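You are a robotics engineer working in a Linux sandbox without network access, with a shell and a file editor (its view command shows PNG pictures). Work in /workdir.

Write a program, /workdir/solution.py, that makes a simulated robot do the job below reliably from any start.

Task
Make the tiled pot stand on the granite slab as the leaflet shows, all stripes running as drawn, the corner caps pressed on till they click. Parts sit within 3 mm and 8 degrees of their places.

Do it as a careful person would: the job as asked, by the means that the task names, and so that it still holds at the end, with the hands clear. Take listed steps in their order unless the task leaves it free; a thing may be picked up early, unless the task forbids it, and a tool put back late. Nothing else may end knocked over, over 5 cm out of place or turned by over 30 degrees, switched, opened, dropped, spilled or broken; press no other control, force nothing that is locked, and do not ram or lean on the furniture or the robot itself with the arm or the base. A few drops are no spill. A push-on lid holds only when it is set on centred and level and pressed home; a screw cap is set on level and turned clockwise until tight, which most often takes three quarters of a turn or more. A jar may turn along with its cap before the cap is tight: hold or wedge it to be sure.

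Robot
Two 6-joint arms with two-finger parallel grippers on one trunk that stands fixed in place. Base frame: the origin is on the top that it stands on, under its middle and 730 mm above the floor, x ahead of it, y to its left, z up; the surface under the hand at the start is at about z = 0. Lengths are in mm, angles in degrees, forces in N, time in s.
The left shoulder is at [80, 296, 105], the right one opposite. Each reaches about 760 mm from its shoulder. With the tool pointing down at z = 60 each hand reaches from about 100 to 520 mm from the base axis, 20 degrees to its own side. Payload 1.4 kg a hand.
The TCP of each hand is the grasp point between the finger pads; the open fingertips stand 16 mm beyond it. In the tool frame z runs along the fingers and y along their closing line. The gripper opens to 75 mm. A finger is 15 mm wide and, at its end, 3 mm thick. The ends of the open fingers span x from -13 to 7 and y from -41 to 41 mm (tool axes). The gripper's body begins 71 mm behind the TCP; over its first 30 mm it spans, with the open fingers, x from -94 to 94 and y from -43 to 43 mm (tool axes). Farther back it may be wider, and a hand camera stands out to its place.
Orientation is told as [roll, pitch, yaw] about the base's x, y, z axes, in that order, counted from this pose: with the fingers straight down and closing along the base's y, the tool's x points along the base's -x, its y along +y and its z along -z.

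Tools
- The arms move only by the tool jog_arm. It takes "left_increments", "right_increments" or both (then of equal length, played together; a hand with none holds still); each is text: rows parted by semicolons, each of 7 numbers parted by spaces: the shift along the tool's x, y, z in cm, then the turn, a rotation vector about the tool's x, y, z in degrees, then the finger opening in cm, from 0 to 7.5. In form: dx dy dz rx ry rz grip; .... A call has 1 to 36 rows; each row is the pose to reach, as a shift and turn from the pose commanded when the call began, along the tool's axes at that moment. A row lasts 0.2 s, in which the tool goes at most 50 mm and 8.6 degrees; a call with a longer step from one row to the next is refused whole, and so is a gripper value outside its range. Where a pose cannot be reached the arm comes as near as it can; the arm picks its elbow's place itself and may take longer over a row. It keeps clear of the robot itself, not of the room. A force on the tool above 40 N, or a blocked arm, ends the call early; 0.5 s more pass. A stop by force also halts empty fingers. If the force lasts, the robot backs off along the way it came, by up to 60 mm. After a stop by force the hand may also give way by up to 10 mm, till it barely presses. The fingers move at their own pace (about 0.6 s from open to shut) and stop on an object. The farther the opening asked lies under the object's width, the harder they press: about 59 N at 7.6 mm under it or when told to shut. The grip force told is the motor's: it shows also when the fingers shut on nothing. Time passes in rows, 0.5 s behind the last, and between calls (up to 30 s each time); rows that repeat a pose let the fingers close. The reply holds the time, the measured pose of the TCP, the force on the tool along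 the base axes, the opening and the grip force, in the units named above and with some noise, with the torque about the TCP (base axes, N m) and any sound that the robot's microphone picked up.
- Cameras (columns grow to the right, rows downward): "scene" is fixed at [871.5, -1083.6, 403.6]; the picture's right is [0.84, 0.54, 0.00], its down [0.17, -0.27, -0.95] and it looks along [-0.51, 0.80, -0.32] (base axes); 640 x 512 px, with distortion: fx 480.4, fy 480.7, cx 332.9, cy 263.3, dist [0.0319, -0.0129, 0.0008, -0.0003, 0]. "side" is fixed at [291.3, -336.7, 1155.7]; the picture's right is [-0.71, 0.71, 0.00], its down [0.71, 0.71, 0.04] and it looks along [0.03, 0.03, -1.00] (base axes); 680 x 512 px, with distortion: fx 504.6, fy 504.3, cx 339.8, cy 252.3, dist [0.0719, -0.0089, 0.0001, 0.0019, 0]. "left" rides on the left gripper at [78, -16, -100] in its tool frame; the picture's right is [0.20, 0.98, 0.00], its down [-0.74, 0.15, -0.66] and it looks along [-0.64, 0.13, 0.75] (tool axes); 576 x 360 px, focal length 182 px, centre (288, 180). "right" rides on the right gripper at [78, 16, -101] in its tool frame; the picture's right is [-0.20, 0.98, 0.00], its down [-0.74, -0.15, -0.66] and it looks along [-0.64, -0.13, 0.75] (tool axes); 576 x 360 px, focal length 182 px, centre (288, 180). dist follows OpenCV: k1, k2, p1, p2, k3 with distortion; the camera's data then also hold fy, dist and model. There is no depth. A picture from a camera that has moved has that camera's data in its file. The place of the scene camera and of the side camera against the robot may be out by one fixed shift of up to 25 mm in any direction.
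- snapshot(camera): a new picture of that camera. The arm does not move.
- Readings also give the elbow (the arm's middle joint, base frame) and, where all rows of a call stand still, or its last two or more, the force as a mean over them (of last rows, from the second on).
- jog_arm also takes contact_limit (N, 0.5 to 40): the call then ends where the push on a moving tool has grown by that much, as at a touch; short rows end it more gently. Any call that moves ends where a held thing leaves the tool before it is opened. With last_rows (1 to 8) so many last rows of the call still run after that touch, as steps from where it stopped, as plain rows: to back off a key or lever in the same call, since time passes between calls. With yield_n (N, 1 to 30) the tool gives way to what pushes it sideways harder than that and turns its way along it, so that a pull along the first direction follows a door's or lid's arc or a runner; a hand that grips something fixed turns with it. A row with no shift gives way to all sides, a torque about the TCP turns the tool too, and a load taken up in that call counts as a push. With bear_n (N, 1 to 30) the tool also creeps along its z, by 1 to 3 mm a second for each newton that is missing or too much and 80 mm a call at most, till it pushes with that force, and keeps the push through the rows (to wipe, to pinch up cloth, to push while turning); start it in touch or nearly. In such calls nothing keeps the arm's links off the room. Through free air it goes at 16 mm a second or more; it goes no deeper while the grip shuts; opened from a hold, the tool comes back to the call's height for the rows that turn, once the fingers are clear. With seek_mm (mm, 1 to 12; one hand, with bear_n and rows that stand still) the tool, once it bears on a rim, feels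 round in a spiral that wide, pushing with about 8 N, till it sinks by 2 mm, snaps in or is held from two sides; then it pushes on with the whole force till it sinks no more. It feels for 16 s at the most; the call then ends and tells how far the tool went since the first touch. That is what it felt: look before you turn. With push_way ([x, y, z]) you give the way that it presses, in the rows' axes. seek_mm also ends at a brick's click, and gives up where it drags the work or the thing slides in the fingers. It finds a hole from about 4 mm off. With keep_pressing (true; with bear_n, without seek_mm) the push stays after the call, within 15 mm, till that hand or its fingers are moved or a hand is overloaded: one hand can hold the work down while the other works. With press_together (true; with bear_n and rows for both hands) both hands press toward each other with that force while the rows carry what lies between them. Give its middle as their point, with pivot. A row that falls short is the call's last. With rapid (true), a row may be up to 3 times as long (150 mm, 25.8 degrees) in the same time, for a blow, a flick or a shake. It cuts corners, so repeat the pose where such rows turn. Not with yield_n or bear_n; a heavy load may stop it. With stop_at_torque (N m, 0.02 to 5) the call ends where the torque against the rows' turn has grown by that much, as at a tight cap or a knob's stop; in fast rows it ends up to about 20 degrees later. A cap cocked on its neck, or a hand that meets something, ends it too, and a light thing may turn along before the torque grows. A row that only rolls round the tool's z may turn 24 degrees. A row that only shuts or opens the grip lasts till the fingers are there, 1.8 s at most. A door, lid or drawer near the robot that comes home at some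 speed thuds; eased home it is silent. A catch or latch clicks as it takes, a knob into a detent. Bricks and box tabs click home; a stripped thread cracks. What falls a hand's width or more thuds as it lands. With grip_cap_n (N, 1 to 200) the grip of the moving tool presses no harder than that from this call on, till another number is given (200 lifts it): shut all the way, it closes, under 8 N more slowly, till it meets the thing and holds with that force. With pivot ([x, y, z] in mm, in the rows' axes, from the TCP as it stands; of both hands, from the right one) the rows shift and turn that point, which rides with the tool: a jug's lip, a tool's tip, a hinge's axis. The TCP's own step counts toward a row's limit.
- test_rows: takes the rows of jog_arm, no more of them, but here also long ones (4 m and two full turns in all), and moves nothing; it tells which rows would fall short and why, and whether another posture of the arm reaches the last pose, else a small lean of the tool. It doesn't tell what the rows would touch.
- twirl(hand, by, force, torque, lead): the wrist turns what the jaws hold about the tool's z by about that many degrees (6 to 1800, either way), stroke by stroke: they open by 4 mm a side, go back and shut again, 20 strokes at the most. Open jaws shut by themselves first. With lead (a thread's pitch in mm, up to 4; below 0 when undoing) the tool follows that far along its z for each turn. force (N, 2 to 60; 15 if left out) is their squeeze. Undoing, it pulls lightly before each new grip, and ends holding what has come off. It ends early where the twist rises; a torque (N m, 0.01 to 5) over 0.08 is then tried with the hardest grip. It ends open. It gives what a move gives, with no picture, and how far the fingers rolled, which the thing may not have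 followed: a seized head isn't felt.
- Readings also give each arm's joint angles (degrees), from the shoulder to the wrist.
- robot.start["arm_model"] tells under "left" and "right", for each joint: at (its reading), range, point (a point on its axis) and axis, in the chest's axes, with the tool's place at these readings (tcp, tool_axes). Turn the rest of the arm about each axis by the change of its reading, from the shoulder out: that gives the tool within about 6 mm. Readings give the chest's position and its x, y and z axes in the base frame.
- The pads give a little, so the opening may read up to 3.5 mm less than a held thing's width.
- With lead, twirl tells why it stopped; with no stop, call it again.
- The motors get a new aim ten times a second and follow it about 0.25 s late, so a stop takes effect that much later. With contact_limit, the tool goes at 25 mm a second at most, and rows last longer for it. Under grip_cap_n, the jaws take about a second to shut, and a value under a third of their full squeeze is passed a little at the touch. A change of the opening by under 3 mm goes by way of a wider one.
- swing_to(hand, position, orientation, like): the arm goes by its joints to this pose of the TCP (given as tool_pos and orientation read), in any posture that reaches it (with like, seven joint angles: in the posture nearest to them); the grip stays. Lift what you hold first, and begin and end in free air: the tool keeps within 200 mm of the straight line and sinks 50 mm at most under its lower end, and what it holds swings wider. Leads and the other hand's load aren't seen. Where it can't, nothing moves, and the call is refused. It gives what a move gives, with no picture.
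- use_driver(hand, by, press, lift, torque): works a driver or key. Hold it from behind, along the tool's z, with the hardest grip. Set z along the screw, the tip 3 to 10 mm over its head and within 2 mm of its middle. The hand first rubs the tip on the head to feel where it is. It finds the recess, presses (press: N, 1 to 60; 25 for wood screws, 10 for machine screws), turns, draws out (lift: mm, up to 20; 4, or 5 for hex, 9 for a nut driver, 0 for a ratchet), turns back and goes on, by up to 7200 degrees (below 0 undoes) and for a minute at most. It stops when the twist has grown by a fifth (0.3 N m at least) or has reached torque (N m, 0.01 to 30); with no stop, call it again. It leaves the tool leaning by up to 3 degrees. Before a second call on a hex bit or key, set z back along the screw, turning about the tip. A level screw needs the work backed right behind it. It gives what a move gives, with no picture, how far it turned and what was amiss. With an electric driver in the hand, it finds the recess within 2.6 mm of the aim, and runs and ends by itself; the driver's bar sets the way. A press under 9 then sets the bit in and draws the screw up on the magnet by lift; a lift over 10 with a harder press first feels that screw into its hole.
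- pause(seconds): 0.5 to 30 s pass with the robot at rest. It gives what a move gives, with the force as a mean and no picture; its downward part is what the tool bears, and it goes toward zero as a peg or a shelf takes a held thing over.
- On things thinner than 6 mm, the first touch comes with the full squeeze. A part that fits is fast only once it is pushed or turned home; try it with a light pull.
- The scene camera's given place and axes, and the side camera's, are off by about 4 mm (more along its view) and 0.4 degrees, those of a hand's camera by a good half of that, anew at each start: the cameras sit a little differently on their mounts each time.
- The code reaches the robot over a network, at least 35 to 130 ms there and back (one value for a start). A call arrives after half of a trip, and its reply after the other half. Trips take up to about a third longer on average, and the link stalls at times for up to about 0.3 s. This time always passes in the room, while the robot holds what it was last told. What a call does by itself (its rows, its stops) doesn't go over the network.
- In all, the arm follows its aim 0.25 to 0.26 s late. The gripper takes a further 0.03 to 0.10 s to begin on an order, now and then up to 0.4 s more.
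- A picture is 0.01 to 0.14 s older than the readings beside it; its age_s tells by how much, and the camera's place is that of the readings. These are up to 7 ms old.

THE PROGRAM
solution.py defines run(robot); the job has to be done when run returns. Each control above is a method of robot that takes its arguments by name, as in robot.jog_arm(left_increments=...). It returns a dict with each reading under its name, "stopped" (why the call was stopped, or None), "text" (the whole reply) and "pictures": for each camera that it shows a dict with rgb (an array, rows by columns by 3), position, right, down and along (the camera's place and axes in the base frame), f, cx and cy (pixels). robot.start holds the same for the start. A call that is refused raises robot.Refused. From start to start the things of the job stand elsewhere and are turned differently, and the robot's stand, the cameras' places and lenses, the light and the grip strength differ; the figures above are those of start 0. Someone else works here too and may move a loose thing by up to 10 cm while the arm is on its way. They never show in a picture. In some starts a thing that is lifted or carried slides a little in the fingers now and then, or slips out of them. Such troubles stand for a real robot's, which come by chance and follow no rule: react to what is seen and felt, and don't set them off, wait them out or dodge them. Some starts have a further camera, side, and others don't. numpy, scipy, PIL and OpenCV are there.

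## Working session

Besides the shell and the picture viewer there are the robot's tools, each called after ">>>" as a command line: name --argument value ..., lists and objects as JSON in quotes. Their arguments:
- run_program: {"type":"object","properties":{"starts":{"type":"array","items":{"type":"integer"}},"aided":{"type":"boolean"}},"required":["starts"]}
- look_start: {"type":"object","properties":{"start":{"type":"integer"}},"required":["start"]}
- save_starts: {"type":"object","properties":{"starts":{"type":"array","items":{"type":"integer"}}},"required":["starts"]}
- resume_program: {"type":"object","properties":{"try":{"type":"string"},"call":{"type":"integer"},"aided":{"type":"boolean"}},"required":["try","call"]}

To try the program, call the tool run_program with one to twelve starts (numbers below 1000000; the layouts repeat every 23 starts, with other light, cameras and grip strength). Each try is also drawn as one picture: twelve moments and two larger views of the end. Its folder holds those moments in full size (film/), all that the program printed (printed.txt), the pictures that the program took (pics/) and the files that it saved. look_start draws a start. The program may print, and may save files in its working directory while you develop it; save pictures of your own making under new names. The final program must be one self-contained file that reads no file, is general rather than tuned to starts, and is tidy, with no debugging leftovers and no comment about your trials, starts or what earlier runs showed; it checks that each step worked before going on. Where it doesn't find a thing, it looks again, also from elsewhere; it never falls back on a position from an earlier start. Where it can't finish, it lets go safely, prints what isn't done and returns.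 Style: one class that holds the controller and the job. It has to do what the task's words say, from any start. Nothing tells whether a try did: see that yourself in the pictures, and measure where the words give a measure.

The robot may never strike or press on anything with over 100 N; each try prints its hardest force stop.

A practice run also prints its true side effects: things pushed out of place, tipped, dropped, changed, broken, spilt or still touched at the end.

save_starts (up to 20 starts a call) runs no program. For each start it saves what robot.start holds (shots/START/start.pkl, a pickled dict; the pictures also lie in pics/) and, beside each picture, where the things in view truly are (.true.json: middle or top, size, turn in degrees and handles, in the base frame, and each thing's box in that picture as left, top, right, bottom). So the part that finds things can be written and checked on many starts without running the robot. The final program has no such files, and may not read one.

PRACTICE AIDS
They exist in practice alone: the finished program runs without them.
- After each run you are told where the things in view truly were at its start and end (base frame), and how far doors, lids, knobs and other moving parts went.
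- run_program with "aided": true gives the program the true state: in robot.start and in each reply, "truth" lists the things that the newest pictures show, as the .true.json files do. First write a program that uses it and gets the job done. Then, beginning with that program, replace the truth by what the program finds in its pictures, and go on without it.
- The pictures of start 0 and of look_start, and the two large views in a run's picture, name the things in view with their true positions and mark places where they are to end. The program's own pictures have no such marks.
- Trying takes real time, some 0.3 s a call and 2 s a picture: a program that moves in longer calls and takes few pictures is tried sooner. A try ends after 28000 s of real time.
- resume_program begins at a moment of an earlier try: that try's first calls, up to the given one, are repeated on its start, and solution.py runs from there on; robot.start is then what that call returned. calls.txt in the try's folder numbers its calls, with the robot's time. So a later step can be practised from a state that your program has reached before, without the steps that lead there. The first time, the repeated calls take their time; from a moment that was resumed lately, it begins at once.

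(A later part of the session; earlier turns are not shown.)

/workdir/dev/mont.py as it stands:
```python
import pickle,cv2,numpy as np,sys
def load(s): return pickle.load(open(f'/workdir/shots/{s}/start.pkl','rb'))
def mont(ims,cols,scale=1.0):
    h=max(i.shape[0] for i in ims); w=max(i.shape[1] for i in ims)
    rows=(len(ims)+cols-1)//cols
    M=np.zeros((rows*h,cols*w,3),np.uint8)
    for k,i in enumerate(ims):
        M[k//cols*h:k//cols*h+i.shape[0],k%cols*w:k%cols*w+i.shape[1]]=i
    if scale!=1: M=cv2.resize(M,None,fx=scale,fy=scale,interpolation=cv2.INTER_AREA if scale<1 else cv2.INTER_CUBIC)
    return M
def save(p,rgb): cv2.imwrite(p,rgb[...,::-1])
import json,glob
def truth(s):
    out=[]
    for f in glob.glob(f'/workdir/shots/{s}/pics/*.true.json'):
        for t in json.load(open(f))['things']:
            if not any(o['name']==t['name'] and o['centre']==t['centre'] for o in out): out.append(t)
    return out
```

```bash
cd /workdir/dev; cat src/g_work.py
```

```text
    # ------------------------------------------------------------------------ measuring
    def sight_part(self, view, part, slack):
        """Measures a known part anew in a close view; forgets it if it is not there."""
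        yaw = 0.01 if part.kind == "cap" else slack
        if part.pose[2, 3] < 5:
            found = fit_part(view, part.kind, levelled(part.pose, 0), (slack, slack, 2, 0.4, 0.4, yaw),
                             (slack + 2, 4, 2.5, 1.5))
        else:
            found = fit_part(view, part.kind, part.pose, (slack, slack, 3, 3, 3, yaw),
                             (slack + 2, 4, 2.5, 1.5))
        debug("part", part.kind, to_vector(inverse(part.pose) @ found.pose), "z", float(found.pose[2, 3]), float(found.share), float(found.likeness))  #dbg
        double = (part.pose[2, 3] > 5 and any(part is known for known in self.parts)
                  and self.is_placed(view, found))
        if found.share > 0.45 and found.likeness > (0.5 if found.share > 0.8 else 0.7) and not double:
            part.pose, part.sharpness = found.pose, found.sharpness
            return True
        self.drop(part)
        self.doubt(part.pose)
        self.note_parts(view, 300, part.kind if part.pose[2, 3] > 5 else None)
        return False

    def sight_held(self, view):
        """How the part lies in the tool's frame; it may have slid or swung between the pads."""
        held = view.arm.held
        firm, free = (fit_part(view, held.kind, view.tool @ held.pose, spread, reaches,
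                               pivot=inverse(held.pose) @ shift(z=TIP - 3))
                      for spread, reaches in (((2.5, 1, 1, 0.4, 1, 0.8), (5, 3, 2, 1.5)),
                                              ((6, 1, 3, 0.6, 7, 0.8), (10, 7, 4, 2.5, 1.5))))
        debug("held", to_vector(inverse(view.tool) @ firm.pose @ inverse(held.pose)), float(firm.share), to_vector(inverse(view.tool) @ free.pose @ inverse(held.pose)), float(free.share), float(firm.likeness))  #dbg
        if free.share > firm.share + 0.12:
            held.pose = inverse(view.tool) @ free.pose
            return held.pose
        return inverse(view.tool) @ firm.pose

    def sight_slab(self, view, guess, slack):
        """The slab's pose as this view has it, wherever it may have been moved; or None."""
        fit = fit_slab(view, guess, self.placed, (slack, slack, 1 + slack / 3, 0.4, 0.4, slack / 3),
                       (slack + 1, 3, 2, 1.5))
        debug("slab", to_vector(inverse(guess) @ view.camera @ fit.pose), fit.count, float(fit.share), getattr(fit, "groups", 0))  #dbg
        if not fit.sound:
            other = find_slab(view, self.placed, heading(guess) + np.arange(-36, 37, 6), 60)
            debug("slab sought", other and (to_vector(inverse(guess) @ view.camera @ other.pose), other.count, other.share, other.groups))  #dbg
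            if other is not None and other.count >= fit.count:
                fit = other
            elif fit.share < 0.7 or fit.count < 50:
                return None
        self.slab = levelled(view.camera @ fit.pose, 0)
        return view.camera @ fit.pose

    def overlook_slab(self, arm, tries=5):
        """Yields views from above the slab, each from elsewhere, with the slab's pose in them."""
        points = carry(self.slab, np.array([(x, y, SLAB_TOP) for x in (-100, 0, 100)
                                            for y in (-100, 0, 100)]))
        sharp = sharpness(arm, self.lookouts, points)
        worth = (sharp > 0).mean(axis=1) ** 2 * np.minimum(sharp, 0.8).mean(axis=1)
        for _ in range(tries):
            view = self.visit(arm, worth)
            if view is None:
                return
            worth *= np.minimum(length((self.lookouts - view.q) / (40, 35, 40, 25, 20, 70)) / 1.5, 1)
            slab = self.sight_slab(view, self.slab, 6)
            if slab is not None:
                yield view, slab

    # ------------------------------------------------------------------------ fetching
    def approach(self, arm, part, hold, lift):
        """Brings the tool above its hold on a part and looks; tells whether the part is there."""
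        hover = [joints_for(arm, shift(z=z) @ part.pose @ hold) for z in (lift + 10, lift)]
        if not self.travel(arm, next((q for q in hover if joint_room(q) > 1), hover[-1])):
            self.failed_picks.append((arm, part.pose @ hold))
            return False
        return self.sight_part(self.look(arm), part, 6)

    def pick(self, arm, part, grasp):
        """Takes a loose part up, once the fingers are seen to stand right beside it."""
        self.take_over(arm)
        size, q = width(part.kind), joints_for(arm, part.pose @ grasp)
        self.rise(arm, CARRY_HEIGHT - 6, 8)
        arm.grip = next((size + extra for extra in (20, 13)
                         if self.elbow_room(arm, q, size + extra, part) > 5), size + 7)
        if not self.approach(arm, part, grasp, 34):
            return
        for leeway in (1, 1.3, 2, 0):
            if not leeway or not self.descend(arm, part.pose @ grasp, 16):
                self.failed_picks.append((arm, part.pose @ grasp))
                return
            view = self.look(arm)
            if not self.sight_part(view, part, 2):
                return
            miss = inverse(part.pose) @ view.tool @ shift(z=TIP) - grasp @ shift(z=TIP)
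            debug("pick miss", miss[:3, 3], arm.force)  #dbg
            if length(miss[:2, 3]) < 3 * leeway and abs(miss[2, 3]) < 1.1 * leeway:
                break
        self.set_grip(arm, size - 8)
        debug("closed", arm.opening)  #dbg
        if not -3.5 < arm.opening - size < 1.5:
            self.failed_picks.append((arm, part.pose @ grasp))
            self.set_grip(arm, size + 10)
            return
        self.drop(part)
        off = to_vector(inverse(tool_pose(arm, arm.q)) @ part.pose @ grasp)
        arm.held = Record(kind=part.kind, tries=0,    # the pads centre and square the part
                          pose=from_vector(off * (1, 0, 1, 0, 1, 0)) @ inverse(grasp))
        self.rise(arm)

    def press(self, arm, part, poke, push, move=(0, 0, 0)):
        """Sets the shut fingertips on a part, bears down and slides them by move."""
        self.take_over(arm)
        self.rise(arm, CARRY_HEIGHT - 6, 8)
        arm.grip = 0.0
        before = part.pose
        if not self.approach(arm, part, poke, 18) or length((part.pose - before)[:2, 3]) > 15:
            return False
        tool = levelled(part.pose, part.pose[2, 3]) @ poke
        if self.descend(arm, tool, 14, push) and np.any(move):
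            self.play(arm, self.line(arm, shift(z=-push) @ tool, move, 3 + length(move) / 25))
        debug("pressed", arm.force, (inverse(tool) @ tool_pose(arm, arm.q))[:3, 3], (tool_pose(arm, arm.q) - tool)[:3, 3], move)  #dbg
        part.pose = shift(*(tool_pose(arm, arm.q) - tool)[:2, 3] * (length(move) > 30)) @ part.pose
        self.rise(arm)
        return True

    def prod(self, part, push, move=(0, 0, 0)):
        """Presses a part on the slab with whichever arm is best placed."""
        costs = [self.poke_costs(arm, part, move) + 3 * (arm is not self.active) for arm in self.arms]
        which, index = np.unravel_index(np.argmin(costs), np.shape(costs))
        return np.isfinite(np.min(costs)) and self.press(self.arms[which], part, pokes()[0][index],
                                                         push, move)

    def fetch(self, kind):
        """One step toward having a part of this kind in a hand."""
        choice = self.choose_pick(kind)
        if choice is not None:
            return self.pick(*choice)
        choice = self.choose_drag(kind)
        if choice is None:
            return self.search(kind)
        arm, part, poke, move = choice
        debug("drag", kind, arm.name, part.pose[:2, 3], move, float(180 - lean(poke)))  #dbg
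        if self.press(arm, part, poke, 14, move):
            self.sight_part(self.look(arm), part, 6)

    # ------------------------------------------------------------------------ placing
    def release(self, arm, pose):
        """Lets go of a part that stands at this pose, with no wider opening than there is room."""
        kind, arm.held = arm.held.kind, None
        tips = carry(tool_pose(arm, arm.q), finger_skin(width(kind) + 8))
        tight = any(box_distance(tips, part.pose, half_size(part.kind)).min() < 1
                    for part in self.on_slab())
        self.set_grip(arm, width(kind) + (1.5 if tight else 8), ease=True)
        debug("opened", arm.opening)  #dbg
        self.rise(arm)
        self.parts.append(Record(kind=kind, pose=pose, sharpness=0.6))

    def insert(self, arm, slot, place):
        """Lowers the held part into its place and lets go only once it has gone in."""
        kind = slot.kind
        barrier = RIDGE if kind in TILES else PIN_TOP - SLAB_TOP
        slab, slot.failures = self.slab, slot.failures + 1
        hover = shift(z=CARRY_HEIGHT - SLAB_TOP) @ slab @ place @ inverse(arm.held.pose)
        if not self.travel(arm, joints_for(arm, hover)):
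            return
        bias, blocked = np.eye(4), 0
        for attempt in range(8):
            if arm.held is None:
                return
            view = self.look(arm)
            seen = view.tool @ bias @ self.sight_held(view)
            slab = self.sight_slab(view, slab, 2 if attempt else 6)
            if slab is None:
                next(self.overlook_slab(arm), None)
                return
            goal = slab @ place
            *aside, height = (inverse(goal) @ seen)[:3, 3]
            debug("MISS", slot.kind, attempt, to_vector(inverse(goal) @ seen), arm.force)  #dbg
            if length(aside) > 20:
                return
            if attempt > 1:
                if kind == "cap":         # too small for its distance to be told by its size
                    aside = (along_ray(view, seen, goal[2, 3] + 1) - goal)[:2, 3]
                if (height < 4.6 and length(aside) < (2.2 if kind == "cap" else 2.8)
                        or kind in TILES and attempt > 2 and height < 7 and length(aside) < 1.5):
                    return self.release(arm, self.slab @ place)
                blocked += height > 10.3
                if blocked > 1:           # something lies there already
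                    arm.held.tries = 3
                    self.parts.append(Record(kind=kind, pose=self.slab @ place, sharpness=0.6))
                    return
                if kind == "cap" and 4.6 <= height:
                    true = along_ray(view, seen, goal[2, 3] + barrier)     # it rests on the stud
                    if height < 11:
                        bias, seen = inverse(view.tool) @ true @ inverse(seen) @ view.tool @ bias, true
            tool = goal @ inverse(seen) @ view.tool
            if attempt == 0:
                self.descend(arm, shift(z=barrier + 4) @ tool, 9)
            elif attempt in (4, 6) and kind not in TILES and height < barrier + 2:
                down = -inverse(tool)[:3, 2]
                self.play(arm, np.array([arm.q] * 3), bear_n=6, seek_mm=3, push_way=down.tolist())
            else:
                self.descend(arm, tool, barrier + 10, push=4)

    def set_down(self, arm):
        """Puts the held part where it can be taken up with a better grasp."""
        kind = arm.held.kind
        spot, _ = self.free_spot(arm, kind, inverse(arm.held.pose))
        if spot is None:
            raise LookupError(f"there is no room to set the {NAMES[kind]} down")
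        debug("spot", spot[:2, 3])  #dbg
        tool = spot @ inverse(arm.held.pose)
        hover = joints_for(arm, shift(z=34) @ tool)
        if not self.travel(arm, hover) or arm.held is None:
            self.seen[length(self.ground - spot[:3, 3]) < 45] = 0
            return
        view = self.look(arm)
        self.note_parts(view, 250)
        if self.table_room(kind, spot[None])[0] > 5:
            self.descend(arm, spot @ inverse(self.sight_held(view)), 16, push=5)
            if arm.held is not None:
                self.release(arm, levelled(tool_pose(arm, arm.q) @ arm.held.pose, 0))

    def deliver(self, arm):
        """Takes the held part to the slab, or to the table if this grasp is no good there."""
        costs, places = self.slot_costs(arm, arm.held.kind, inverse(arm.held.pose)[None])
        if np.isfinite(costs[0]) and arm.held.tries < 3:
            arm.held.tries += 1
            self.insert(arm, *places[0])
        else:
            self.set_down(arm)

    # ------------------------------------------------------------------------ checking
    def judge(self, view, slab, kind, place):
        """The part that a view shows near a place, and whether it is seated there.

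        A cap or strip that rests on its pins fits the picture only well beside its place.
        """
        goal = slab @ place
        others = [part for part in self.on_slab() if length((part.pose - goal)[:2, 3]) > 10]
        free = (2, 2, 2.5, 3, 3, 0.01 if kind == "cap" else 2)
        home = {"cap": (2, 2, 0.7, 0.5, 0.5, 0.01), "strip": (1.5, 1.5, 0.5, 0.3, 0.3, 0.5)}
        for spread in [home[kind], free] if kind in home else [free]:
            found = fit_part(view, kind, goal, spread, (6, 4, 2.5, 1.5), others)
            off = to_vector(inverse(goal) @ found.pose)
            found.seen = found.share > 0.5 and found.likeness > 0.6
            if kind in TILES:
                found.seated = length(off[:2]) < 1.8 and off[2] < 2 and length(off[3:]) < 2.5
            else:
                found.seated = (spread is not free and length(off[:2]) < (2 if kind == "cap" else 3)
                                and (kind == "strip" or found.share > 0.78))
            found.seated = found.seated and found.seen
            debug("JUDGE", kind, off, float(found.share), float(found.likeness), found.seated)  #dbg
            if found.seated:
                break
        return found

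    def at_slot(self, kind):
        """A (loose part, free slot, place) where such a part lies nearly right, or None."""
        for part, slot in itertools.product(self.loose(kind), self.slots):
            for place in slot.pose @ symmetries(kind) if slot.kind == kind else ():
                off = to_vector(inverse(self.slab @ place) @ part.pose)
                if length(off[:2]) < 7 and abs(off[5]) < 11 and getattr(part, "nudges", 0) < 4:
                    return part, slot, place
        return None

    def seat(self, part, slot, place):
        """Checks a part that lies at its place, and rubs a tile home that rides on a rib."""
        arm = self.active
        if length((tool_pose(arm, arm.q) - part.pose)[:2, 3]) < 60:
            view = self.look(arm)
            slab = self.sight_slab(view, self.slab, 3)
        else:
            slab = None
        if slab is None:
            view, slab = next(self.overlook_slab(self.take_over(self.nearest_arm())), (None, None))
        part.nudges = getattr(part, "nudges", 0) + 1
        if slab is None:
            return
        found = self.judge(view, slab, part.kind, place)
        if found.seated or part.kind == "cap" and self.clicks > self.count("cap") and found.seen:
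            self.drop(part)
            self.slots = [other for other in self.slots if other is not slot]
            self.placed.append(Record(kind=part.kind, slot=slot, pose=place))
        elif not found.seen:
            self.drop(part)
            self.lost = part.pose
        elif part.kind in TILES:
            part.pose = found.pose
            way = found.pose[:2, 2] * 20 + (slab @ place - found.pose)[:2, 3]
            self.prod(part, 6, np.r_[(9 + 2 * part.nudges) * way / length(way), 0])
        else:
            part.pose, part.nudges = found.pose, 4

    def count(self, kind):
        return sum(part.kind == kind for part in self.placed)

    def nearest_arm(self):
        return min(self.arms, key=lambda arm: length((arm.base - self.slab)[:2, 3]))

    def click_caps(self):
        """Presses the placed caps, the latest first, till as many clicks are heard as there are caps."""
        caps = [part for part in self.on_slab() if part.kind == "cap"]
        for push, cap in itertools.product((16, 30), caps[::-1]):
            if self.clicks < len(caps):
                cap.sharpness = 1.0
                self.prod(cap, push)

    def recover(self, kind):
        """Looks for a part that has left the fingers."""
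        place, self.lost = self.lost, None
        known = len(self.loose(kind))
        self.doubt(place)
        self.rise(self.active, 70)
        self.set_grip(self.active, OPEN)
        self.note_parts(self.look(self.active), 300, kind)
        if len(self.loose(kind)) <= known:
            self.search(kind)

    def inspect(self):
        """Looks the work over from several sides and reopens the places that are not right."""
        suspects = [part for part in self.placed if part.kind != "cap" or self.clicks < 4]
        for view, slab in self.overlook_slab(self.take_over(self.nearest_arm()), 4):
            suspects = [part for part in suspects
                        if not self.judge(view, slab, part.kind, part.pose).seated]
            if not suspects:
                return
        for part in suspects:
            debug("SUSPECT", part.kind, part.pose[:2, 3])  #dbg
            self.placed = [other for other in self.placed if other is not part]
            self.slots.append(part.slot)
            self.parts.append(Record(kind=part.kind, pose=self.slab @ part.pose, sharpness=0.6))

    # ------------------------------------------------------------------------ the whole job
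    def step(self, kind):
        """Does the next thing toward filling a place of this kind."""
        keep(self, _DBG.n)  #dbg
        nearly = self.at_slot(kind)
        if self.active.held is not None:
            self.deliver(self.active)
        elif self.lost is not None:
            self.recover(kind)
        elif nearly is not None:
            caps = self.count("cap")
            self.seat(*nearly)
            if self.count("cap") > caps:
                self.click_caps()
        else:
            self.fetch(kind)

    def assemble(self):
        """Fills the places in the leaflet's order; stops at a step that cannot be finished."""
        for kind in STEPS:
            patience = 0
            while any(slot.kind == kind for slot in self.slots):
                left = len(self.slots)
                self.step(kind)
                patience = 0 if len(self.slots) < left else patience + 1
                if patience > PATIENCE:
                    raise LookupError(f"one {NAMES[kind]} could not be found or put in its place")
            self.click_caps()

    def work(self):
        try:
            if self.slab is None:
                self.survey()
            for _ in range(3):
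                self.assemble()
                self.inspect()
                if not self.slots:
                    break
        except LookupError as error:
            print("Stopped:", error)
            debug(_tb.format_exc())  #dbg
        self.withdraw()

    def withdraw(self):
        """Puts down what is held, takes the hands away and tells what is not done."""
        for arm in self.arms:
            for _ in range(3):
                if arm.held is not None:
                    with suppress(LookupError):
                        self.set_down(arm)
            if self.slab is not None:
                self.park(arm)
        for kind in STEPS:
            missing = sum(slot.kind == kind for slot in self.slots)
            if missing:
                print(f"Not done: {missing} x {NAMES[kind]} not in place")
        if self.clicks < self.count("cap"):
            print("Not done: a corner cap was not heard to click")
```

```bash
cd /workdir/dev; cat off.py; cat v.sh; cat sub.py; cat t36.py; ls; ls ../runs 2>/dev/null | head -80; ls ..
```

```text
# offline helpers: from off import *
import glob,pickle,sys,os,time
exec(''.join(open(f).read() for f in sorted(glob.glob('/workdir/dev/src/*.py')))+open('/workdir/dev/harness.py').read())
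from mont import mont,save,truth
def rundir(t): return sorted(glob.glob(f'/workdir/runs/{t}') or glob.glob(f'/workdir/runs/*_start{t}'))[-1]
def readlog(d,decode=True):
    L=[];f=open(d+'/log.pk','rb')
    while True:
        try: n,k,r=pickle.load(f)
        except Exception: break
        if isinstance(r,dict) and decode:
            for p in r['pictures'].values(): p['rgb']=cv2.imdecode(p['rgb'],1)
        L.append((n,k,r))
    return L
class End(BaseException): pass
class Replay:
    class Refused(Exception): pass
    def __init__(s,d,until=10**9): s.L=readlog(d,False);s.start=s.L[0][2];s.i=0;s.until=until
    def __getattr__(s,n):
        def f(**k):
            s.i+=1;_DBG.n=s.i
            if s.i>=len(s.L) or s.i>s.until: raise End
            m,kk,r=s.L[s.i]
            if m!=n: print('diverged',s.i,m,n);raise End
            if isinstance(r,str): raise s.Refused(r)
            r=dict(r);r['pictures']={c:dict(p,rgb=cv2.imdecode(p['rgb'],1)) for c,p in r['pictures'].items()}
            return r
        return f
def campose(p):
    T=shift(*p['position']);T[:3,:3]=Rotation.from_matrix(np.array([p['right'],p['down'],p['along']]).T).as_matrix();return T
def dots(im,px,c,s=1):
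    for u in px.reshape(-1,2):
        x,y=np.round((u+.5)*s-.5).astype(int)
        if 0<=x<im.shape[1] and 0<=y<im.shape[0]: im[y,x]=c
def state(d,name='end'):
    j=PotStandBuilder.__new__(PotStandBuilder);j.__dict__.update(pickle.load(open(f'{d}/state_{name}.pk','rb')));upgrade(j);return j
import re
KN={'brass corner cap':'cap','walnut edge strip':'strip','brown centre tile':'centre','grey striped tile':'grey','cream striped tile':'cream','granite slab':'slab'}
def world_truth(s,j):
    T=truth(s%23);S=[t for t in T if 'slab' in t['name']][0];A=flat(*S['centre'][:2],S['yaw'])
    A=A@spin(2,90*round((heading(j.slab)-heading(A))/90));M=j.slab@inverse(A)
    return [(KN[t['name']],M@flat(*t['centre'][:2],t['yaw'])) for t in T if t['name'] in KN and 'slab' not in t['name']]
def thaw(j,v):
    v.image=v.image.astype(np.float32);j.situate(v);return v
def pic(L,i): 
    p=list(L[i][2]['pictures'].values())[0]['rgb'];return p if p.ndim==3 else cv2.imdecode(p,1)
def zoom(L,calls,box=(215,110,365,230),s=2.5,cols=3,f='a.png'):
    ims=[]
    for i in calls:
        im=cv2.resize(pic(L,i)[box[1]:box[3],box[0]:box[2]],None,fx=s,fy=s,interpolation=cv2.INTER_CUBIC);cv2.putText(im,str(i),(2,14),0,.5,(0,255,0));ims.append(im)
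    save(f,mont(ims,cols))
def views_of(d,calls=None,j=None):
    """re-creates views from a log; yields (i, name, reply or view)"""
    R=Replay(d);j=j or PotStandBuilder(R);j.robot=R;j.read(R.start)
    for i,(n,k,r) in enumerate(R.L):
        if i==0 or isinstance(r,str): continue
        if n=='snapshot':
            if k['camera'] in SIDES and (calls is None or i in calls): R.i=i-1;yield j,i,j.look(j.arms[k['camera']=='right'])
        elif 'clock' in r: j.read(r)
def states(d): return sorted(int(re.findall(r'_(\d+)\.pk',f)[0]) for f in glob.glob(d+'/state_*.pk') if re.findall(r'_(\d+)\.pk',f))
def at_calls(d,calls):
    """yields (job state before the step, call, view) for snapshot calls"""
    S=states(d)
    for j0,i,v in views_of(d,calls,state(d,'end')):
        j=state(d,max(x for x in S if x<i));arm=j.arms[v.arm.name=='right'];v.held=arm.held;v.arm=arm;j.situate(v)
        yield j,i,v
def overlay(v,fits,box=(188,70,388,230),s=4):
    im=cv2.resize(np.clip(v.image*1.3,0,255).astype(np.uint8),None,fx=s,fy=s,interpolation=cv2.INTER_CUBIC)
    for P,e,met in fits:
        for u,m in zip(project(carry(P,e[:,:3])),met): cv2.circle(im,tuple(np.round((u+.5)*s-.5).astype(int)),1,(0,255,0) if m else (255,0,0),-1)
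    return im[box[1]*s:box[3]*s,box[0]*s:box[2]*s]
#!/bin/bash
# v.sh dir from to [pattern to drop]
awk -F'[][]' -v a=$2 -v b=$3 '$2>=a && $2<=b' /workdir/runs/$1/debug.txt | grep -Ev "^\[[0-9]+\] (models|${4:-zzz})" | sed -E 's/\[\([0-9]+, .*//; s/ +/ /g; s/\[ /[/g; s/ \]/]/g' | awk '{k=$1 $2 $3; if(k!=p || $2!="no")print; p=k}' | cut -c1-170
def sub(p,*pairs):
    p='/workdir/dev/src/'+p;s=open(p).read()
    for a,b in pairs:
        assert s.count(a)==1,(p,a,s.count(a))
        s=s.replace(a,b)
    open(p,'w').write(s)
def cut(p,start,end,new):
    p='/workdir/dev/src/'+p;s=open(p).read();assert s.count(start)==1,(start,s.count(start))
    i=s.index(start);k=len(s) if end is None else s.index(end,i+1);open(p,'w').write(s[:i]+new+s[k:])
from off import *
import off; off.debug=lambda *a:0
class R: 
    class Refused(Exception): pass
for s in map(int,sys.argv[1:]):
    r=R();r.start=pickle.load(open(f'/workdir/shots/{s}/start.pkl','rb'));j=PotStandBuilder(r)
    T=truth(s);S=[t for t in T if 'slab' in t['name']][0];j.slab=flat(*S['centre'][:2],S['yaw']);j.leaflet=flat(900,0,0)
    j.parts=[Record(kind=KN[t['name']],pose=flat(*t['centre'][:2],t['yaw']),sharpness=1) for t in T if t['name'] in KN and 'slab' not in t['name']]
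    j.travel=lambda *a:True
    for a in j.arms: j.park(a); a.q=a.rest.copy()
    out=[]
    for kind in STEPS:
        for sl in [x for x in j.slots if x.kind==kind]:
            keepS=j.slots;j.slots=[sl];c=[j.slot_costs(a,kind,grasps(kind)[0])[0] for a in j.arms];j.slots=keepS
            if not np.isfinite(np.min(c)): out.append(f'SLOT {kind} {(j.slab@sl.pose)[:2,3].round()}')
        for p in j.loose(kind):
            c=[j.pick_costs(a,p) for a in j.arms];e=[j.slot_costs(a,kind,grasps(kind)[0])[0] for a in j.arms]
            if not np.isfinite(np.min(c)):
                keepP=j.loose;j.loose=lambda k:[p];dr=j.choose_drag(kind);j.loose=keepP
                out.append(f'{"drag" if dr else "NONE"} {kind} {p.pose[:2,3]}')
            elif not np.isfinite(np.min(np.add(c,e))): out.append('h')
        j.parts=[p for p in j.parts if p.kind!=kind]
    print(s,S['centre'][:2],*out,flush=True)
__pycache__
a.png
b.png
ba.pkl
build.sh
c.png
cal.pkl
close.pkl
det.pkl
f1.py
fits0.pkl
fits1.pkl
guard.pkl
h.py
harness.py
insp.pkl
kin.py
leaf.pkl
mont.py
off.py
slabv.pkl
src
sub.py
t1.py
t10.py
t11.py
t12.py
t13.py
t14.py
t15.py
t16.py
t17.py
t18.py
t19.py
t2.py
t20.py
t21.py
t22.py
t23.py
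t24.py
t25.py
t26.py
t27.py
t28.py
t29.py
t3.py
t30.py
t31.py
t32.py
t33.py
t34.py
t35.py
t36.py
t37.py
t38.py
t39.py
t4.py
t40.py
t41.py
t42.py
t43.py
t44.py
t45.py
t5.py
t6.py
t7.py
t8.py
t9.py
tm.py
v.sh
v0.py
x_blind.py
x_guard.py
x_survey.py
003_start2
004_start25
004_start7
004_start9
005_start9
006_start0
006_start1
006_start12
006_start15
006_start19
006_start3
007_start0
007_start11
007_start13
007_start19
008_start17
008_start2
009_start17
009_start2
009_start4
009_start6
010_start9
011_start1
011_start13
011_start16
011_start2
011_start21
011_start3
011_start4
011_start6
011_start8
011_start9
__pycache__
dev
pics
runs
shots
solution.py
start0
```

View /workdir/start0/pics/000_scene.png

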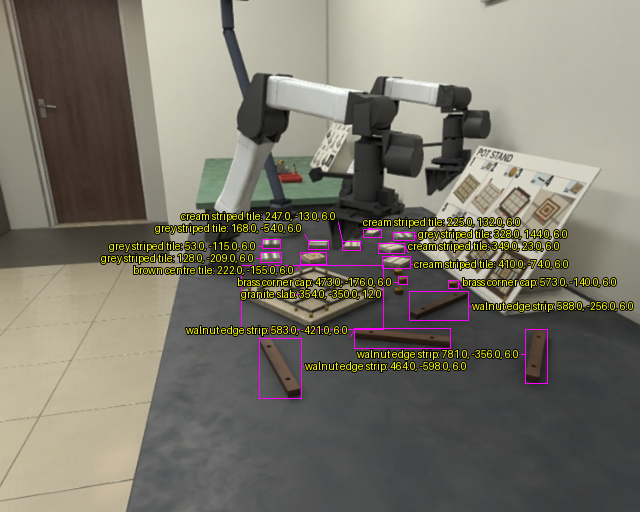

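```bash
cd /workdir; cd dev; ./v.sh 011_start13 350 470 'descend|slab \[|opened|closed'
```

```text
[350] part cream [1.1 -0.36 -0.1 -0.05 -0.11 0.05] z -0.15 0.99 0.76
[350] pick miss [0.32 0.23 -0.24] [0.3 0.7 1.1]
[354] held [0.82 -0.19 -0.07 0.1 -0.1 -0.11] 0.98 [0.82 -0.18 -0.07 0.17 -0.12 -0.1] 0.98 0.87
[354] MISS cream 0 [-4.65 -0.31 31.89 -0.24 0.61 1.36] [-1.6 -0.6 -0.7]
[356] held [0.84 -0.19 -0.12 0.09 -0.25 -0.13] 0.99 [0.84 -0.18 -0.12 0.14 -0.28 -0.12] 0.99 0.87
[356] MISS cream 1 [0.98 0.29 9.13 0.24 -0.36 -0.05] [0. 0.1 0.1]
[358] held [0.74 -0.2 -0.11 0.03 -0.1 -0.09] 1.00 [0.74 -0.2 -0.12 0.05 -0.1 -0.09] 1.00 0.87
[358] MISS cream 2 [0.22 0.1 0.27 0.12 0.19 0.06] [1.6 -1.2 3.5]
[361] JUDGE cream [0.1 -0.46 -0.19 -0.23 0.17 0.18] 1.00 0.91 True
[361] choose cream right [419.83 16.61] tilt 12.00 3.98
[363] part cream [1.35 0.63 0.92 0.07 0. -0.12] z -0.17 1.00 0.93
[365] part cream [-0.13 0.28 -0.46 -0.09 0.04 -0.06] z -0.63 1.00 0.91
[365] pick miss [-0.34 -1.16 2.46] [-0.5 -0.4 -0.6]
[367] part cream [-0.27 0.05 -0.04 0.05 -0.01 -0.19] z -0.67 1.00 0.91
[367] pick miss [0.37 -1.35 0.84] [0.6 -0.2 0.6]
[369] LOST cream 40.20 [405.4 6.3 69.9]
[369] stopped right stopped in row 9 (right hand): the held thing left the tool; the commanded pose is now the measured one []
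[372] choose cream right [418.5 13.55] tilt 12.00 3.94
[375] part cream [0.29 0.12 0.45 -0.12 0.1 0.08] z 0.07 1.00 0.93
[377] part cream [1.3 -0.54 -0.3 0.02 -0.07 0.15] z -0.22 1.00 0.90
[377] pick miss [-1.08 -0.13 0.54] [0.5 0.3 0.4]
[381] held [1.17 -0.19 0.03 -0.06 0.13 -0.15] 0.99 [1.2 -0.19 -0.03 -0.11 0.17 -0.17] 0.99 0.86
[381] slab sought None
[381] MISS cream 0 [2.77 3.53 28.28 1.23 0.19 1.04] [1.5 0.2 -0.3]
[383] held [1.2 -0.22 -0.05 0. 0.18 -0.08] 1.00 [1.25 -0.22 -0.14 -0.01 0.23 -0.09] 1.00 0.86
[383] slab sought None
[383] MISS cream 1 [-0.97 -0.14 8.07 0.28 0.24 -0.] [0.7 0. 0.]
[385] held [1.1 -0.23 0.08 -0.04 0.11 -0.11] 1.00 [1.12 -0.23 0.04 -0.08 0.13 -0.13] 1.00 0.87
[385] slab sought None
[385] MISS cream 2 [-0.03 -0.4 0.61 -0.31 0.45 0.26] [0.5 -0.7 7.2]
[388] slab sought None
[388] JUDGE cream [-0.02 -0.22 -0.29 0.09 0.1 0.15] 1.00 0.87 True
[388] choose cream right [411.61 105.75] tilt 22.00 4.82
[390] part cream [0.03 0.55 0.66 -0.03 -0.03 0.55] z -0.28 1.00 0.94
[392] part cream [-0.75 0.18 0.5 -0.1 -0.03 -0.09] z 0.22 1.00 0.91
[392] pick miss [2.83 -2.83 1.78] [1.6 2.1 0.5]
[394] part cream [0.38 0.42 0.08 0.09 0.08 -0.13] z 0.30 1.00 0.91
[394] pick miss [0.03 -0.9 -1.2] [0.9 1.2 0.2]
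[398] held [0.56 -0.29 0.04 -0.02 -0.18 -0.02] 1.00 [0.55 -0.29 0.06 -0.04 -0.19 -0.02] 1.00 0.85
[398] MISS cream 0 [2.98 2.7 26.86 1.4 -0.23 1.22] [1.8 1.1 -0.5]
[400] held [0.64 -0.21 -0.11 -0.01 -0.12 0.01] 1.00 [0.68 -0.2 -0.16 -0.02 -0.1 0.01] 1.00 0.84
[400] MISS cream 1 [-0.8 1.4 6.47 0.66 0.21 -0.4] [0.1 0.2 -1.3]
[402] held [0.69 -0.25 -0.2 0. -0.06 0.02] 1.00 [0.76 -0.24 -0.29 -0. -0.03 0.01] 1.00 0.82
[402] MISS cream 2 [0.16 0.68 4.32 -0.18 -0.2 0.03] [-2.1 -3.3 11.1]
[405] JUDGE cream [0.24 -0.56 -0.41 0.28 -0.38 0.46] 1.00 0.86 True
[405] choose cream left [438.05 280.8] tilt 22.00 6.15
[408] part cream [-0.72 -0.75 0.73 -0.03 0.02 -0.1] z 1.45 1.00 0.98
[410] part cream [0.04 -0.12 -0.86 -0.12 -0.04 0.09] z 0.59 1.00 0.97
[410] pick miss [-0.53 0.74 -1.16] [-0.3 0.2 0.2]
[412] part cream [0.13 0.18 -0.03 0.09 -0.04 0.1] z 0.57 1.00 0.97
[412] pick miss [0.74 -0.72 -1.32] [-0.3 0.2 0.2]
[416] held [0.54 -0.44 -0.24 -0.03 -0.21 -0.] 0.95 [0.64 -0.45 -0.39 -0.03 -0.18 -0.] 0.96 0.92
[416] MISS cream 0 [-1.69 4.09 30.91 -0.52 0.25 -0.64] [-2.4 1.6 -2.]
[418] held [0.63 -0.41 -0.39 -0.04 -0.2 -0.01] 0.98 [0.76 -0.44 -0.58 -0.04 -0.15 -0.] 0.98 0.92
[418] MISS cream 1 [-1.05 1.71 4.61 0.45 0.46 0.05] [2.6 -1.3 0.6]
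[420] held [0.66 -0.41 -0.43 -0.03 -0.2 0.] 0.98 [0.79 -0.45 -0.63 -0.03 -0.14 0.01] 0.98 0.92
[420] MISS cream 2 [-0.99 3.45 5.74 0.09 -0.2 -0.08] [1.8 -1.8 5.1]
[422] held [0.63 -0.42 -0.4 -0.03 -0.19 -0.01] 0.98 [0.74 -0.44 -0.56 -0.03 -0.14 -0.01] 0.98 0.92
[422] MISS cream 3 [-0.99 1.53 5.01 0.11 -0.21 0.11] [2.1 -0.3 4.6]
[424] held [0.62 -0.41 -0.39 -0.05 -0.15 -0.] 0.98 [0.75 -0.44 -0.59 -0.06 -0.09 -0.01] 0.98 0.92
[424] MISS cream 4 [-0.62 1.69 4.96 0.26 -0.16 -0.03] [2.7 -1.7 4.4]
[426] held [0.61 -0.39 -0.38 -0.05 -0.16 -0.01] 0.97 [0.73 -0.43 -0.55 -0.05 -0.1 -0.01] 0.97 0.92
[426] MISS cream 5 [-0.26 3.1 5.73 0.36 -0.32 0.15] [2.2 -1. 5.6]
[428] held [0.61 -0.43 -0.39 -0.03 -0.13 -0.] 0.98 [0.74 -0.46 -0.59 -0.03 -0.08 0.] 0.98 0.92
[428] slab sought None
[428] MISS cream 6 [-0.87 1.55 5.02 0.15 -0.23 0.09] [2.8 -1.8 5.2]
[430] held [0.55 -0.37 -0.3 -0.05 -0.14 -0.05] 0.98 [0.65 -0.4 -0.45 -0.06 -0.1 -0.04] 0.98 0.92
[430] slab sought None
[430] MISS cream 7 [-0.92 1.51 4.89 0.39 -0.02 -0.07] [1.9 -1.3 4.9]
[434] held [0.39 -0.34 -0.04 0.03 -0.24 -0.01] 0.95 [0.43 -0.36 -0.11 0.03 -0.23 -0.01] 0.95 0.93
[434] slab sought None
[434] MISS cream 0 [-1.64 1.28 28.95 -0.09 -0.01 -0.31] [-1.1 0.5 -1.]
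[436] held [0.51 -0.32 -0.23 -0.06 -0.19 -0.05] 0.98 [0.56 -0.33 -0.32 -0.08 -0.18 -0.07] 0.98 0.93
[436] slab sought None
[436] MISS cream 1 [-0.99 2.69 5.82 0.83 0.4 -0.13] [1.9 -1.3 -0.4]
[438] held [0.56 -0.37 -0.33 -0.06 -0.14 -0.08] 0.98 [0.65 -0.4 -0.47 -0.08 -0.1 -0.08] 0.98 0.92
[438] slab sought None
[438] MISS cream 2 [-0.9 2.52 5.59 0.39 0. 0.49] [3.2 -1.4 5.2]
[440] held [0.53 -0.4 -0.34 -0.07 0. -0.07] 0.97 [0.63 -0.42 -0.48 -0.1 0.04 -0.07] 0.97 0.92
[440] MISS cream 3 [-0.27 2.29 5.59 0.36 -0.07 0.19] [1.6 -0.6 5.2]
[442] held [0.47 -0.35 -0.26 -0.07 0.01 -0.06] 0.98 [0.56 -0.37 -0.39 -0.1 0.04 -0.07] 0.98 0.93
[442] MISS cream 4 [-1.04 2.79 5.72 0.2 -0.2 0.05] [1.6 -0.7 5.9]
[444] held [0.48 -0.35 -0.28 -0.07 0.03 -0.06] 0.98 [0.56 -0.38 -0.4 -0.1 0.06 -0.08] 0.98 0.92
[444] slab sought None
[444] MISS cream 5 [-0.99 2.12 5.58 0.07 -0.18 0.32] [2.3 -1.6 6.3]
[446] held [0.47 -0.36 -0.27 -0.07 0.06 -0.06] 0.98 [0.6 -0.39 -0.47 -0.1 0.12 -0.08] 0.98 0.92
[446] slab sought None
[446] MISS cream 6 [-0.99 2.12 5.58 0.11 -0.23 0.36] [1.2 -0.6 3.3]
[448] held [0.53 -0.4 -0.38 -0.07 0.11 -0.06] 0.97 [0.65 -0.43 -0.55 -0.09 0.17 -0.07] 0.97 0.93
[448] slab sought None
[448] MISS cream 7 [0.06 1.56 5.1 0.08 -0.28 0.08] [1.9 -1.2 4.]
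[452] held [0.35 -0.37 -0.07 -0.06 0.06 -0.03] 0.96 [0.45 -0.42 -0.21 -0.06 0.08 -0.07] 0.95 0.92
[452] slab sought None
[452] MISS cream 0 [-1.86 2.41 29.18 0.27 0.11 0.11] [-2.1 1.8 -2.1]
[454] held [0.49 -0.38 -0.31 -0.06 0.03 -0.06] 0.97 [0.6 -0.41 -0.47 -0.08 0.07 -0.06] 0.97 0.92
[454] slab sought None
[454] MISS cream 1 [-0.17 1.98 12.27 0.51 0.28 0.1] [-0.5 -0.5 0.4]
[456] held [0.52 -0.39 -0.38 -0.06 0.15 -0.05] 0.97 [0.67 -0.43 -0.61 -0.08 0.23 -0.05] 0.97 0.93
[456] slab sought None
[456] MISS cream 2 [0.01 1.5 5.1 -0.15 -0.2 0.04] [2.3 -0.1 4.]
[458] held [0.53 -0.4 -0.4 -0.07 0.16 -0.06] 0.96 [0.66 -0.44 -0.6 -0.09 0.21 -0.07] 0.96 0.92
[458] slab sought None
[458] MISS cream 3 [0.22 1.47 5.08 -0.04 -0.21 0.24] [2.3 -0.7 4.]
[461] JUDGE cream [0.31 0.28 0.47 0.38 0.06 0.06] 1.00 0.96 True
[464] JUDGE strip [-0.16 0.19 -0.24 -0.03 -0.15 -0.02] 0.93 0.64 True
[464] JUDGE strip [-0.81 2.41 0.07 -0.21 0. 0.1] 0.77 0.83 True
[464] JUDGE strip [-0.26 -0.22 0.04 0.02 0.02 0.21] 0.85 0.74 True
[464] JUDGE strip [-1.3 0.86 0.38 -0. 0.24 -0.65] 0.68 0.67 True
[464] JUDGE centre [0.64 -0.22 -0.16 -0.29 0. -0.04] 1.00 0.96 True
[464] JUDGE grey [1.96 -1.89 5.42 -8.08 10.97 2.22] 0.82 0.89 False
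[464] JUDGE grey [0. -0.25 -0.12 -0.1 -0.2 -0.15] 0.92 0.92 True
[464] JUDGE grey [-0.27 0.36 -0.24 0.58 -0.64 0.19] 1.00 0.98 True
[464] JUDGE grey [-2.74 0.77 1.3 1.32 0.44 -0.29] 0.92 0.89 False
[464] JUDGE cream [-0.03 -0.3 -0.25 -0.18 0.16 -0.06] 1.00 0.90 True
[464] JUDGE cream [0.05 -0.03 -0.3 0.05 0.3 0.22] 1.00 0.95 True
[464] JUDGE cream [0.4 -0.23 0.25 -0.25 0.45 -0.09] 1.00 0.00 False
[464] JUDGE cream [0.77 -0.37 -0.54 0.16 -0.38 0.22] 1.00 0.96 True
[466] JUDGE grey [-1.04 0.26 3.18 1.25 -12.14 0.12] 0.95 0.91 False
[466] JUDGE grey [-1.63 2.58 3.58 1.43 -7.41 4.13] 0.89 0.90 False
[466] JUDGE cream [0.11 -0.16 0.17 0.18 -0.01 0.09] 1.00 0.97 True
[468] JUDGE grey [-1.74 1.97 5.23 5.85 1.63 -0.36] 0.95 0.92 False
[468] JUDGE grey [1.32 2.2 3.21 1.55 1.45 -0.71] 0.82 0.93 False
[470] JUDGE grey [-3.74 -0.57 0.92 -0.5 0.23 0.2] 0.96 0.88 False
[470] JUDGE grey [0.35 0.04 -0.67 -0.6 0.43 0.15] 0.97 0.92 True
[470] SUSPECT grey [-52. 0.]
```

```bash
cd /workdir/dev; grep -n LOST ../runs/011_*/debug.txt; grep -c . ../runs/011_*/calls.txt; for s in 4 6 8 13; do tail -1 ../runs/011_start$s/calls.txt | cut -c1-100; done
```

```text
../runs/011_start13/debug.txt:415:[369] LOST cream 40.20 [405.4   6.3  69.9]
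../runs/011_start6/debug.txt:437:[367] LOST grey 39.90 [308.1  29.3  73.7]
../runs/011_start1/calls.txt:160
../runs/011_start13/calls.txt:542
../runs/011_start16/calls.txt:375
../runs/011_start2/calls.txt:291
../runs/011_start21/calls.txt:394
../runs/011_start3/calls.txt:227
../runs/011_start4/calls.txt:540
../runs/011_start6/calls.txt:697
../runs/011_start8/calls.txt:543
../runs/011_start9/calls.txt:132
540 1110.0 s jog_arm
697 1506.2 s jog_arm
543 1102.0 s jog_arm
542 1178.9 s jog_arm
```

```bash
cd /workdir/dev; for s in 3 16 6 1; do echo == $s; grep -E -A7 'drag' ../runs/011_start$s/debug.txt | grep -Ev 'descend|slab|held|models' | sed -E 's/ +/ /g; s/\[ /[/g; s/ \]/]/g' | cut -c1-150 | head -40; done
```

```text
== 3
[107] drag cap right [728.46 -429.49] [-169.58 -11.97 0.] 46.00
[109] part cap [0.97 -0.8 -0.51 0.11 0.06 -0.] z -1.35 0.92 1.00
[111] pressed [2.2 -1. 0.3] [-20.08 -122.87 -112.33] [-166.92 -12.18 -10.35] [-169.58 -11.97 0.]
[113] part cap [-0. 0. 1.35 -0.12 -0.03 0.] z -0.00 0.00 0.00
[113] drag cap right [727.83 -429.27] [-169.58 -11.99 0.] 46.00
[115] part cap [0.56 2.83 -1.08 0.05 0.01 -0.] z -2.28 0.94 1.00
[117] pressed [1.9 0.2 -0.2] [-16.28 -121.63 -112.26] [-165.53 -13.16 -9.51] [-169.58 -11.99 0.]
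[119] part cap [-0. 0. 2.28 -0.07 -0.02 0.] z 0.00 0.00 0.00
[119] drag cap right [731. -428.21] [-169.55 -12.4 0.] 46.00
[121] part cap [6.13 -1.5 0.98 -0.01 -0.01 0.] z -0.24 0.38 0.79
[121] drag cap right [741.71 -434.23] [-169.61 -11.45 0.] 46.00
[123] part cap [-3.98 0.36 -3.64 -0.04 0.07 -0.] z -0.49 0.18 0.33
[123] drag cap right [730.45 -426.75] [-169.52 -12.73 0.] 46.00
[125] part cap [1.23 -4.65 -1.93 -0.01 0.02 -0.] z -1.76 0.94 1.00
[127] pressed [3.2 -0.6 -0.2] [-5.19 -122.42 -112.15] [-165.26 -13.36 -10.16] [-169.52 -12.73 0.]
[129] part cap [-0. 0. 1.76 -0.05 -0.03 0.] z 0.00 0.00 0.00
[129] drag cap right [728.71 -428.63] [-169.56 -12.19 0.] 46.00
[131] part cap [3.68 0.23 1.28 0.04 -0.01 0.] z 0.21 0.96 1.00
[133] pressed [3.2 0.4 1.6] [-13.22 -113.36 -113.95] [-160.69 -13.52 -2.38] [-169.56 -12.19 0.]
[135] part cap [-4.2 0.9 -0.36 -0.08 0.03 -0.] z -0.15 0.38 0.54
[135] choose cap right [560.98 -436.36] tilt 22.00 5.78
[138] part cap [3.37 1.04 -1.25 -0.11 0.04 -0.] z -1.10 0.96 1.00
--
[226] drag strip left [415.16 -82.51] [-60.78 114.91 0.] 20.00
[227] no route left [-60. -10. 105. 84. 90. 0.] [53.28 40.9 68.51 50.16 93.99 -77.18]
[227] drag strip left [415.16 -82.51] [-60.78 114.91 0.] 20.00
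[227] no route left [-60. -10. 105. 84. 90. 0.] [42.49 37.72 74.09 47.39 90.41 92.62]
[227] drag strip left [415.16 -82.51] [-60.78 114.91 0.] 20.00
[227] no route left [-60. -10. 105. 84. 90. 0.] [49.08 36. 76.71 47.62 82.42 -109.47]
[227] drag strip left [415.16 -82.51] [-60.78 114.91 0.] 20.00
[227] no route left [-60. -10. 105. 84. 90. 0.] [39.35 46.57 58.73 56.45 79.46 61.15]
[227] drag strip left [415.16 -82.51] [-60.78 114.91 0.] 35.00
[227] no route left [-60. -10. 105. 84. 90. 0.] [54.62 29.45 94.14 21.35 97.92 -77.49]
[227] drag strip left [415.16 -82.51] [-60.78 114.91 0.] 35.00
[227] no route left [-60. -10. 105. 84. 90. 0.] [42.78 26.65 98.79 18.72 91.24 92.67]
[227] drag strip left [415.16 -82.51] [-60.78 114.91 0.] 35.00
[227] no route left [-60. -10. 105. 84. 90. 0.] [39.27 29.74 93.92 21.45 80.66 77.37]
[227] drag strip left [415.16 -82.51] [-60.78 114.91 0.] 35.00
[227] no route left [-60. -10. 105. 84. 90. 0.] [51.07 26.5 98.9 18.7 87.31 -92.79]
[227] drag strip left [415.16 -82.51] [-60.78 114.91 0.] 35.00
== 16
[219] drag strip right [745.59 -383.19] [-168.72 20.84 0.] 46.00
[221] part strip [-0.39 -0.26 -0.17 -0.02 0.07 -0.02] z -1.71 1.00 0.99
[223] pressed [2.2 0.4 -0.6] [-5.86 -121.81 -110.98] [-163.31 20.13 -10.53] [-168.72 20.84 0.]
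[225] part strip [0.13 -1.08 3.19 0.04 -0.03 -3.84] z 1.48 0.07 0.00
[227] search strip right 33.98 12
[229] search strip right 2.33 12
[231] search strip right 2.33 12
--
[307] drag strip right [746.7 -386.55] [-168.62 21.61 0.] 46.00
[309] part strip [0.7 3.18 -1.25 -0.12 0.24 0.35] z -2.44 1.00 0.99
[311] pressed [2. 1. 0.] [-4.17 -120.56 -111.17] [-162.32 21.76 -9.5] [-168.62 21.61 0.]
[313] part strip [-2.1 -3.14 2.95 0.11 -0.32 -3.75] z 0.53 0.05 0.00
[315] search strip right 33.40 14
[317] search strip right 3.96 14
[319] search strip right 2.86 14
--
[332] drag strip right [745.19 -387.] [-168.6 21.77 0.] 46.00
[334] part strip [-0.48 0.38 0.08 -0.06 0.13 -0.15] z -1.54 0.99 0.99
[336] pressed [2.7 -0.1 -1.2] [-7.29 -122.41 -111.63] [-164.28 20.06 -10.51] [-168.6 21.77 0.]
[338] part strip [-0.99 3.95 0.89 0.07 -0.22 7.17] z -0.66 0.03 0.00
[340] search strip right 30.33 14
[342] search strip right 1.82 14
[344] search strip right 0.89 14
== 6
[119] drag cap right [765.73 -352.07] [-166.94 -32.1 0.] 46.00
[121] part cap [0.68 0.32 0.59 0.11 0.02 -0.] z 0.13 0.88 1.00
[123] pressed [2.5 -0.4 0.6] [-72.97 -109.08 -101.57] [-162.62 -32.12 -7.91] [-166.94 -32.1 0.]
[125] part cap [-0. -0. -0.13 -0.13 0.01 -0.] z -0.00 0.00 0.00
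[125] drag cap right [769.79 -354.14] [-167.02 -31.69 0.] 46.00
[127] part cap [-3. 4.53 0.95 0.14 0.03 -0.] z 0.03 0.86 0.97
[129] pressed [2.4 0.1 -0.1] [-74.77 -110.97 -99.8] [-163.67 -31.13 -10.5] [-167.02 -31.69 0.]
[131] part cap [-0. -0. -0.03 -0.16 0. -0.] z 0.00 0.00 0.00
[131] drag cap right [769.28 -354.22] [-167.03 -31.66 0.] 46.00
[133] part cap [-2.62 4.84 0.89 0.16 0.04 -0.] z -0.07 0.92 0.99
[135] pressed [1.6 0.2 -0.5] [-72.67 -112.71 -100.75] [-164.47 -31.02 -11.09] [-167.03 -31.66 0.]
[137] part cap [-0. 0. 0.07 -0.18 -0.03 0.] z -0.00 0.00 0.00
[137] drag cap right [769.5 -354.46] [-167.04 -31.61 0.] 46.00
[139] part cap [-3.03 5.28 1.18 0.12 0.01 -0.] z 0.28 0.88 1.00
[141] pressed [1.5 -0.1 0.5] [-72.15 -113.71 -101.37] [-165.25 -31.22 -11.38] [-167.04 -31.61 0.]
[143] part cap [-0. -0. -0.28 -0.15 0.02 -0.] z 0.00 0.00 0.00
[143] drag cap right [769.29 -353.73] [-167. -31.77 0.] 46.00
[145] part cap [-3.02 4.64 1.39 0.11 0.01 -0.] z 0.28 0.86 0.99
[147] pressed [2.8 -0.6 -0.5] [-73.84 -113.03 -100.22] [-164.79 -31.29 -11.69] [-167. -31.77 0.]
[149] part cap [0. -0. -0.28 -0.15 -0.01 0.] z 0.00 0.00 0.00
[149] drag cap right [769.13 -354.17] [-167.02 -31.67 0.] 46.00
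[151] part cap [-2.71 4.56 0.9 0.15 0.02 -0.] z -0.20 0.88 1.00
[153] pressed [2.3 0.2 -0.5] [-74.65 -112.23 -99.97] [-164.37 -31.9 -11.28] [-167.02 -31.67 0.]
[155] part cap [0. 0. 0.2 -0.15 0. -0.] z 0.00 0.00 0.00
[155] drag cap right [769.8 -353.29] [-166.98 -31.89 0.] 46.00
[157] part cap [-3.1 4.09 1.37 0.12 0.02 -0.] z 0.41 0.92 0.96
[159] pressed [2.1 0.1 0.3] [-76.44 -112.79 -99.4] [-165.3 -31.23 -12.08] [-166.98 -31.89 0.]
[161] part cap [0. -0. -0.41 -0.15 -0. 0.] z -0.00 0.00 0.00
[161] drag cap right [769.5 -353.24] [-166.98 -31.89 0.] 46.00
[163] part cap [-2.87 3.73 0.79 0.16 0.02 -0.] z -0.35 0.88 1.00
[165] pressed [2.7 -0.9 -0.3] [-69.65 -103.29 -104.53] [-159.64 -30.97 -1.69] [-166.98 -31.89 0.]
[167] part cap [-0.42 0.93 -0.02 -0.19 -0.02 0.] z -0.36 0.30 0.39
[169] search cap right 28.20 14
[169] choose cap right [594.36 -379.9] tilt 22.00 6.08
[171] part cap [3.73 2.82 -1.48 0. -0.03 -0.] z -1.73 1.00 1.00
--
[591] drag grey left [458.98 -126.66] [-116. 124.28 0.] 20.00
[594] part grey [1.85 5.15 11.41 5.69 1.4 1.4] z 25.86 0.91 0.87
[596] pressed [1.2 -1.7 -0.1] [-57.85 155.35 -37.36] [-115.25 123.56 -18.02] [-116. 124.28 0.]
[598] part grey [0. -0. 0. -0. -0. 0.] z 25.86 0.00 0.01
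== 1
```

```bash
cd /workdir/dev; python3 t36.py 0 1 2 3 4 5 6 7 8 9 10 11 > /tmp/a.txt & python3 t36.py 12 13 14 15 16 17 18 19 20 21 22 > /tmp/b.txt; wait; cat /tmp/a.txt /tmp/b.txt; nproc; free -m
```

```text
0 [354.0, -350.0] drag strip [ 781. -356.]
1 [418.0, 169.0] drag cream [714. 190.] h
2 [330.0, -50.0]
3 [465.0, -181.0] drag cap [ 741. -416.] h
4 [295.0, -52.0]
5 [400.0, -145.0] drag strip [ 599. -580.] drag strip [ 798. -321.]
6 [424.0, -164.0] h drag strip [ 622. -466.]
7 [310.0, -39.0]
8 [403.0, 154.0] h
9 [325.0, -41.0]
10 [336.0, 58.0]
11 [410.0, 156.0] drag grey [794. 231.] drag cream [757. 418.]
12 [333.0, 122.0]
13 [330.0, -150.0]
14 [330.0, 150.0]
15 [343.0, -11.0]
16 [410.0, -226.0] drag strip [ 746. -386.]
17 [330.0, 50.0]
18 [322.0, -133.0]
19 [310.0, 205.0]
20 [330.0, 150.0]
21 [331.0, 47.0] h
22 [323.0, -141.0]
2
               total        used        free      shared  buff/cache   available
Mem:            3987         340        3375          13         500        3646
Swap:              0           0           0
```

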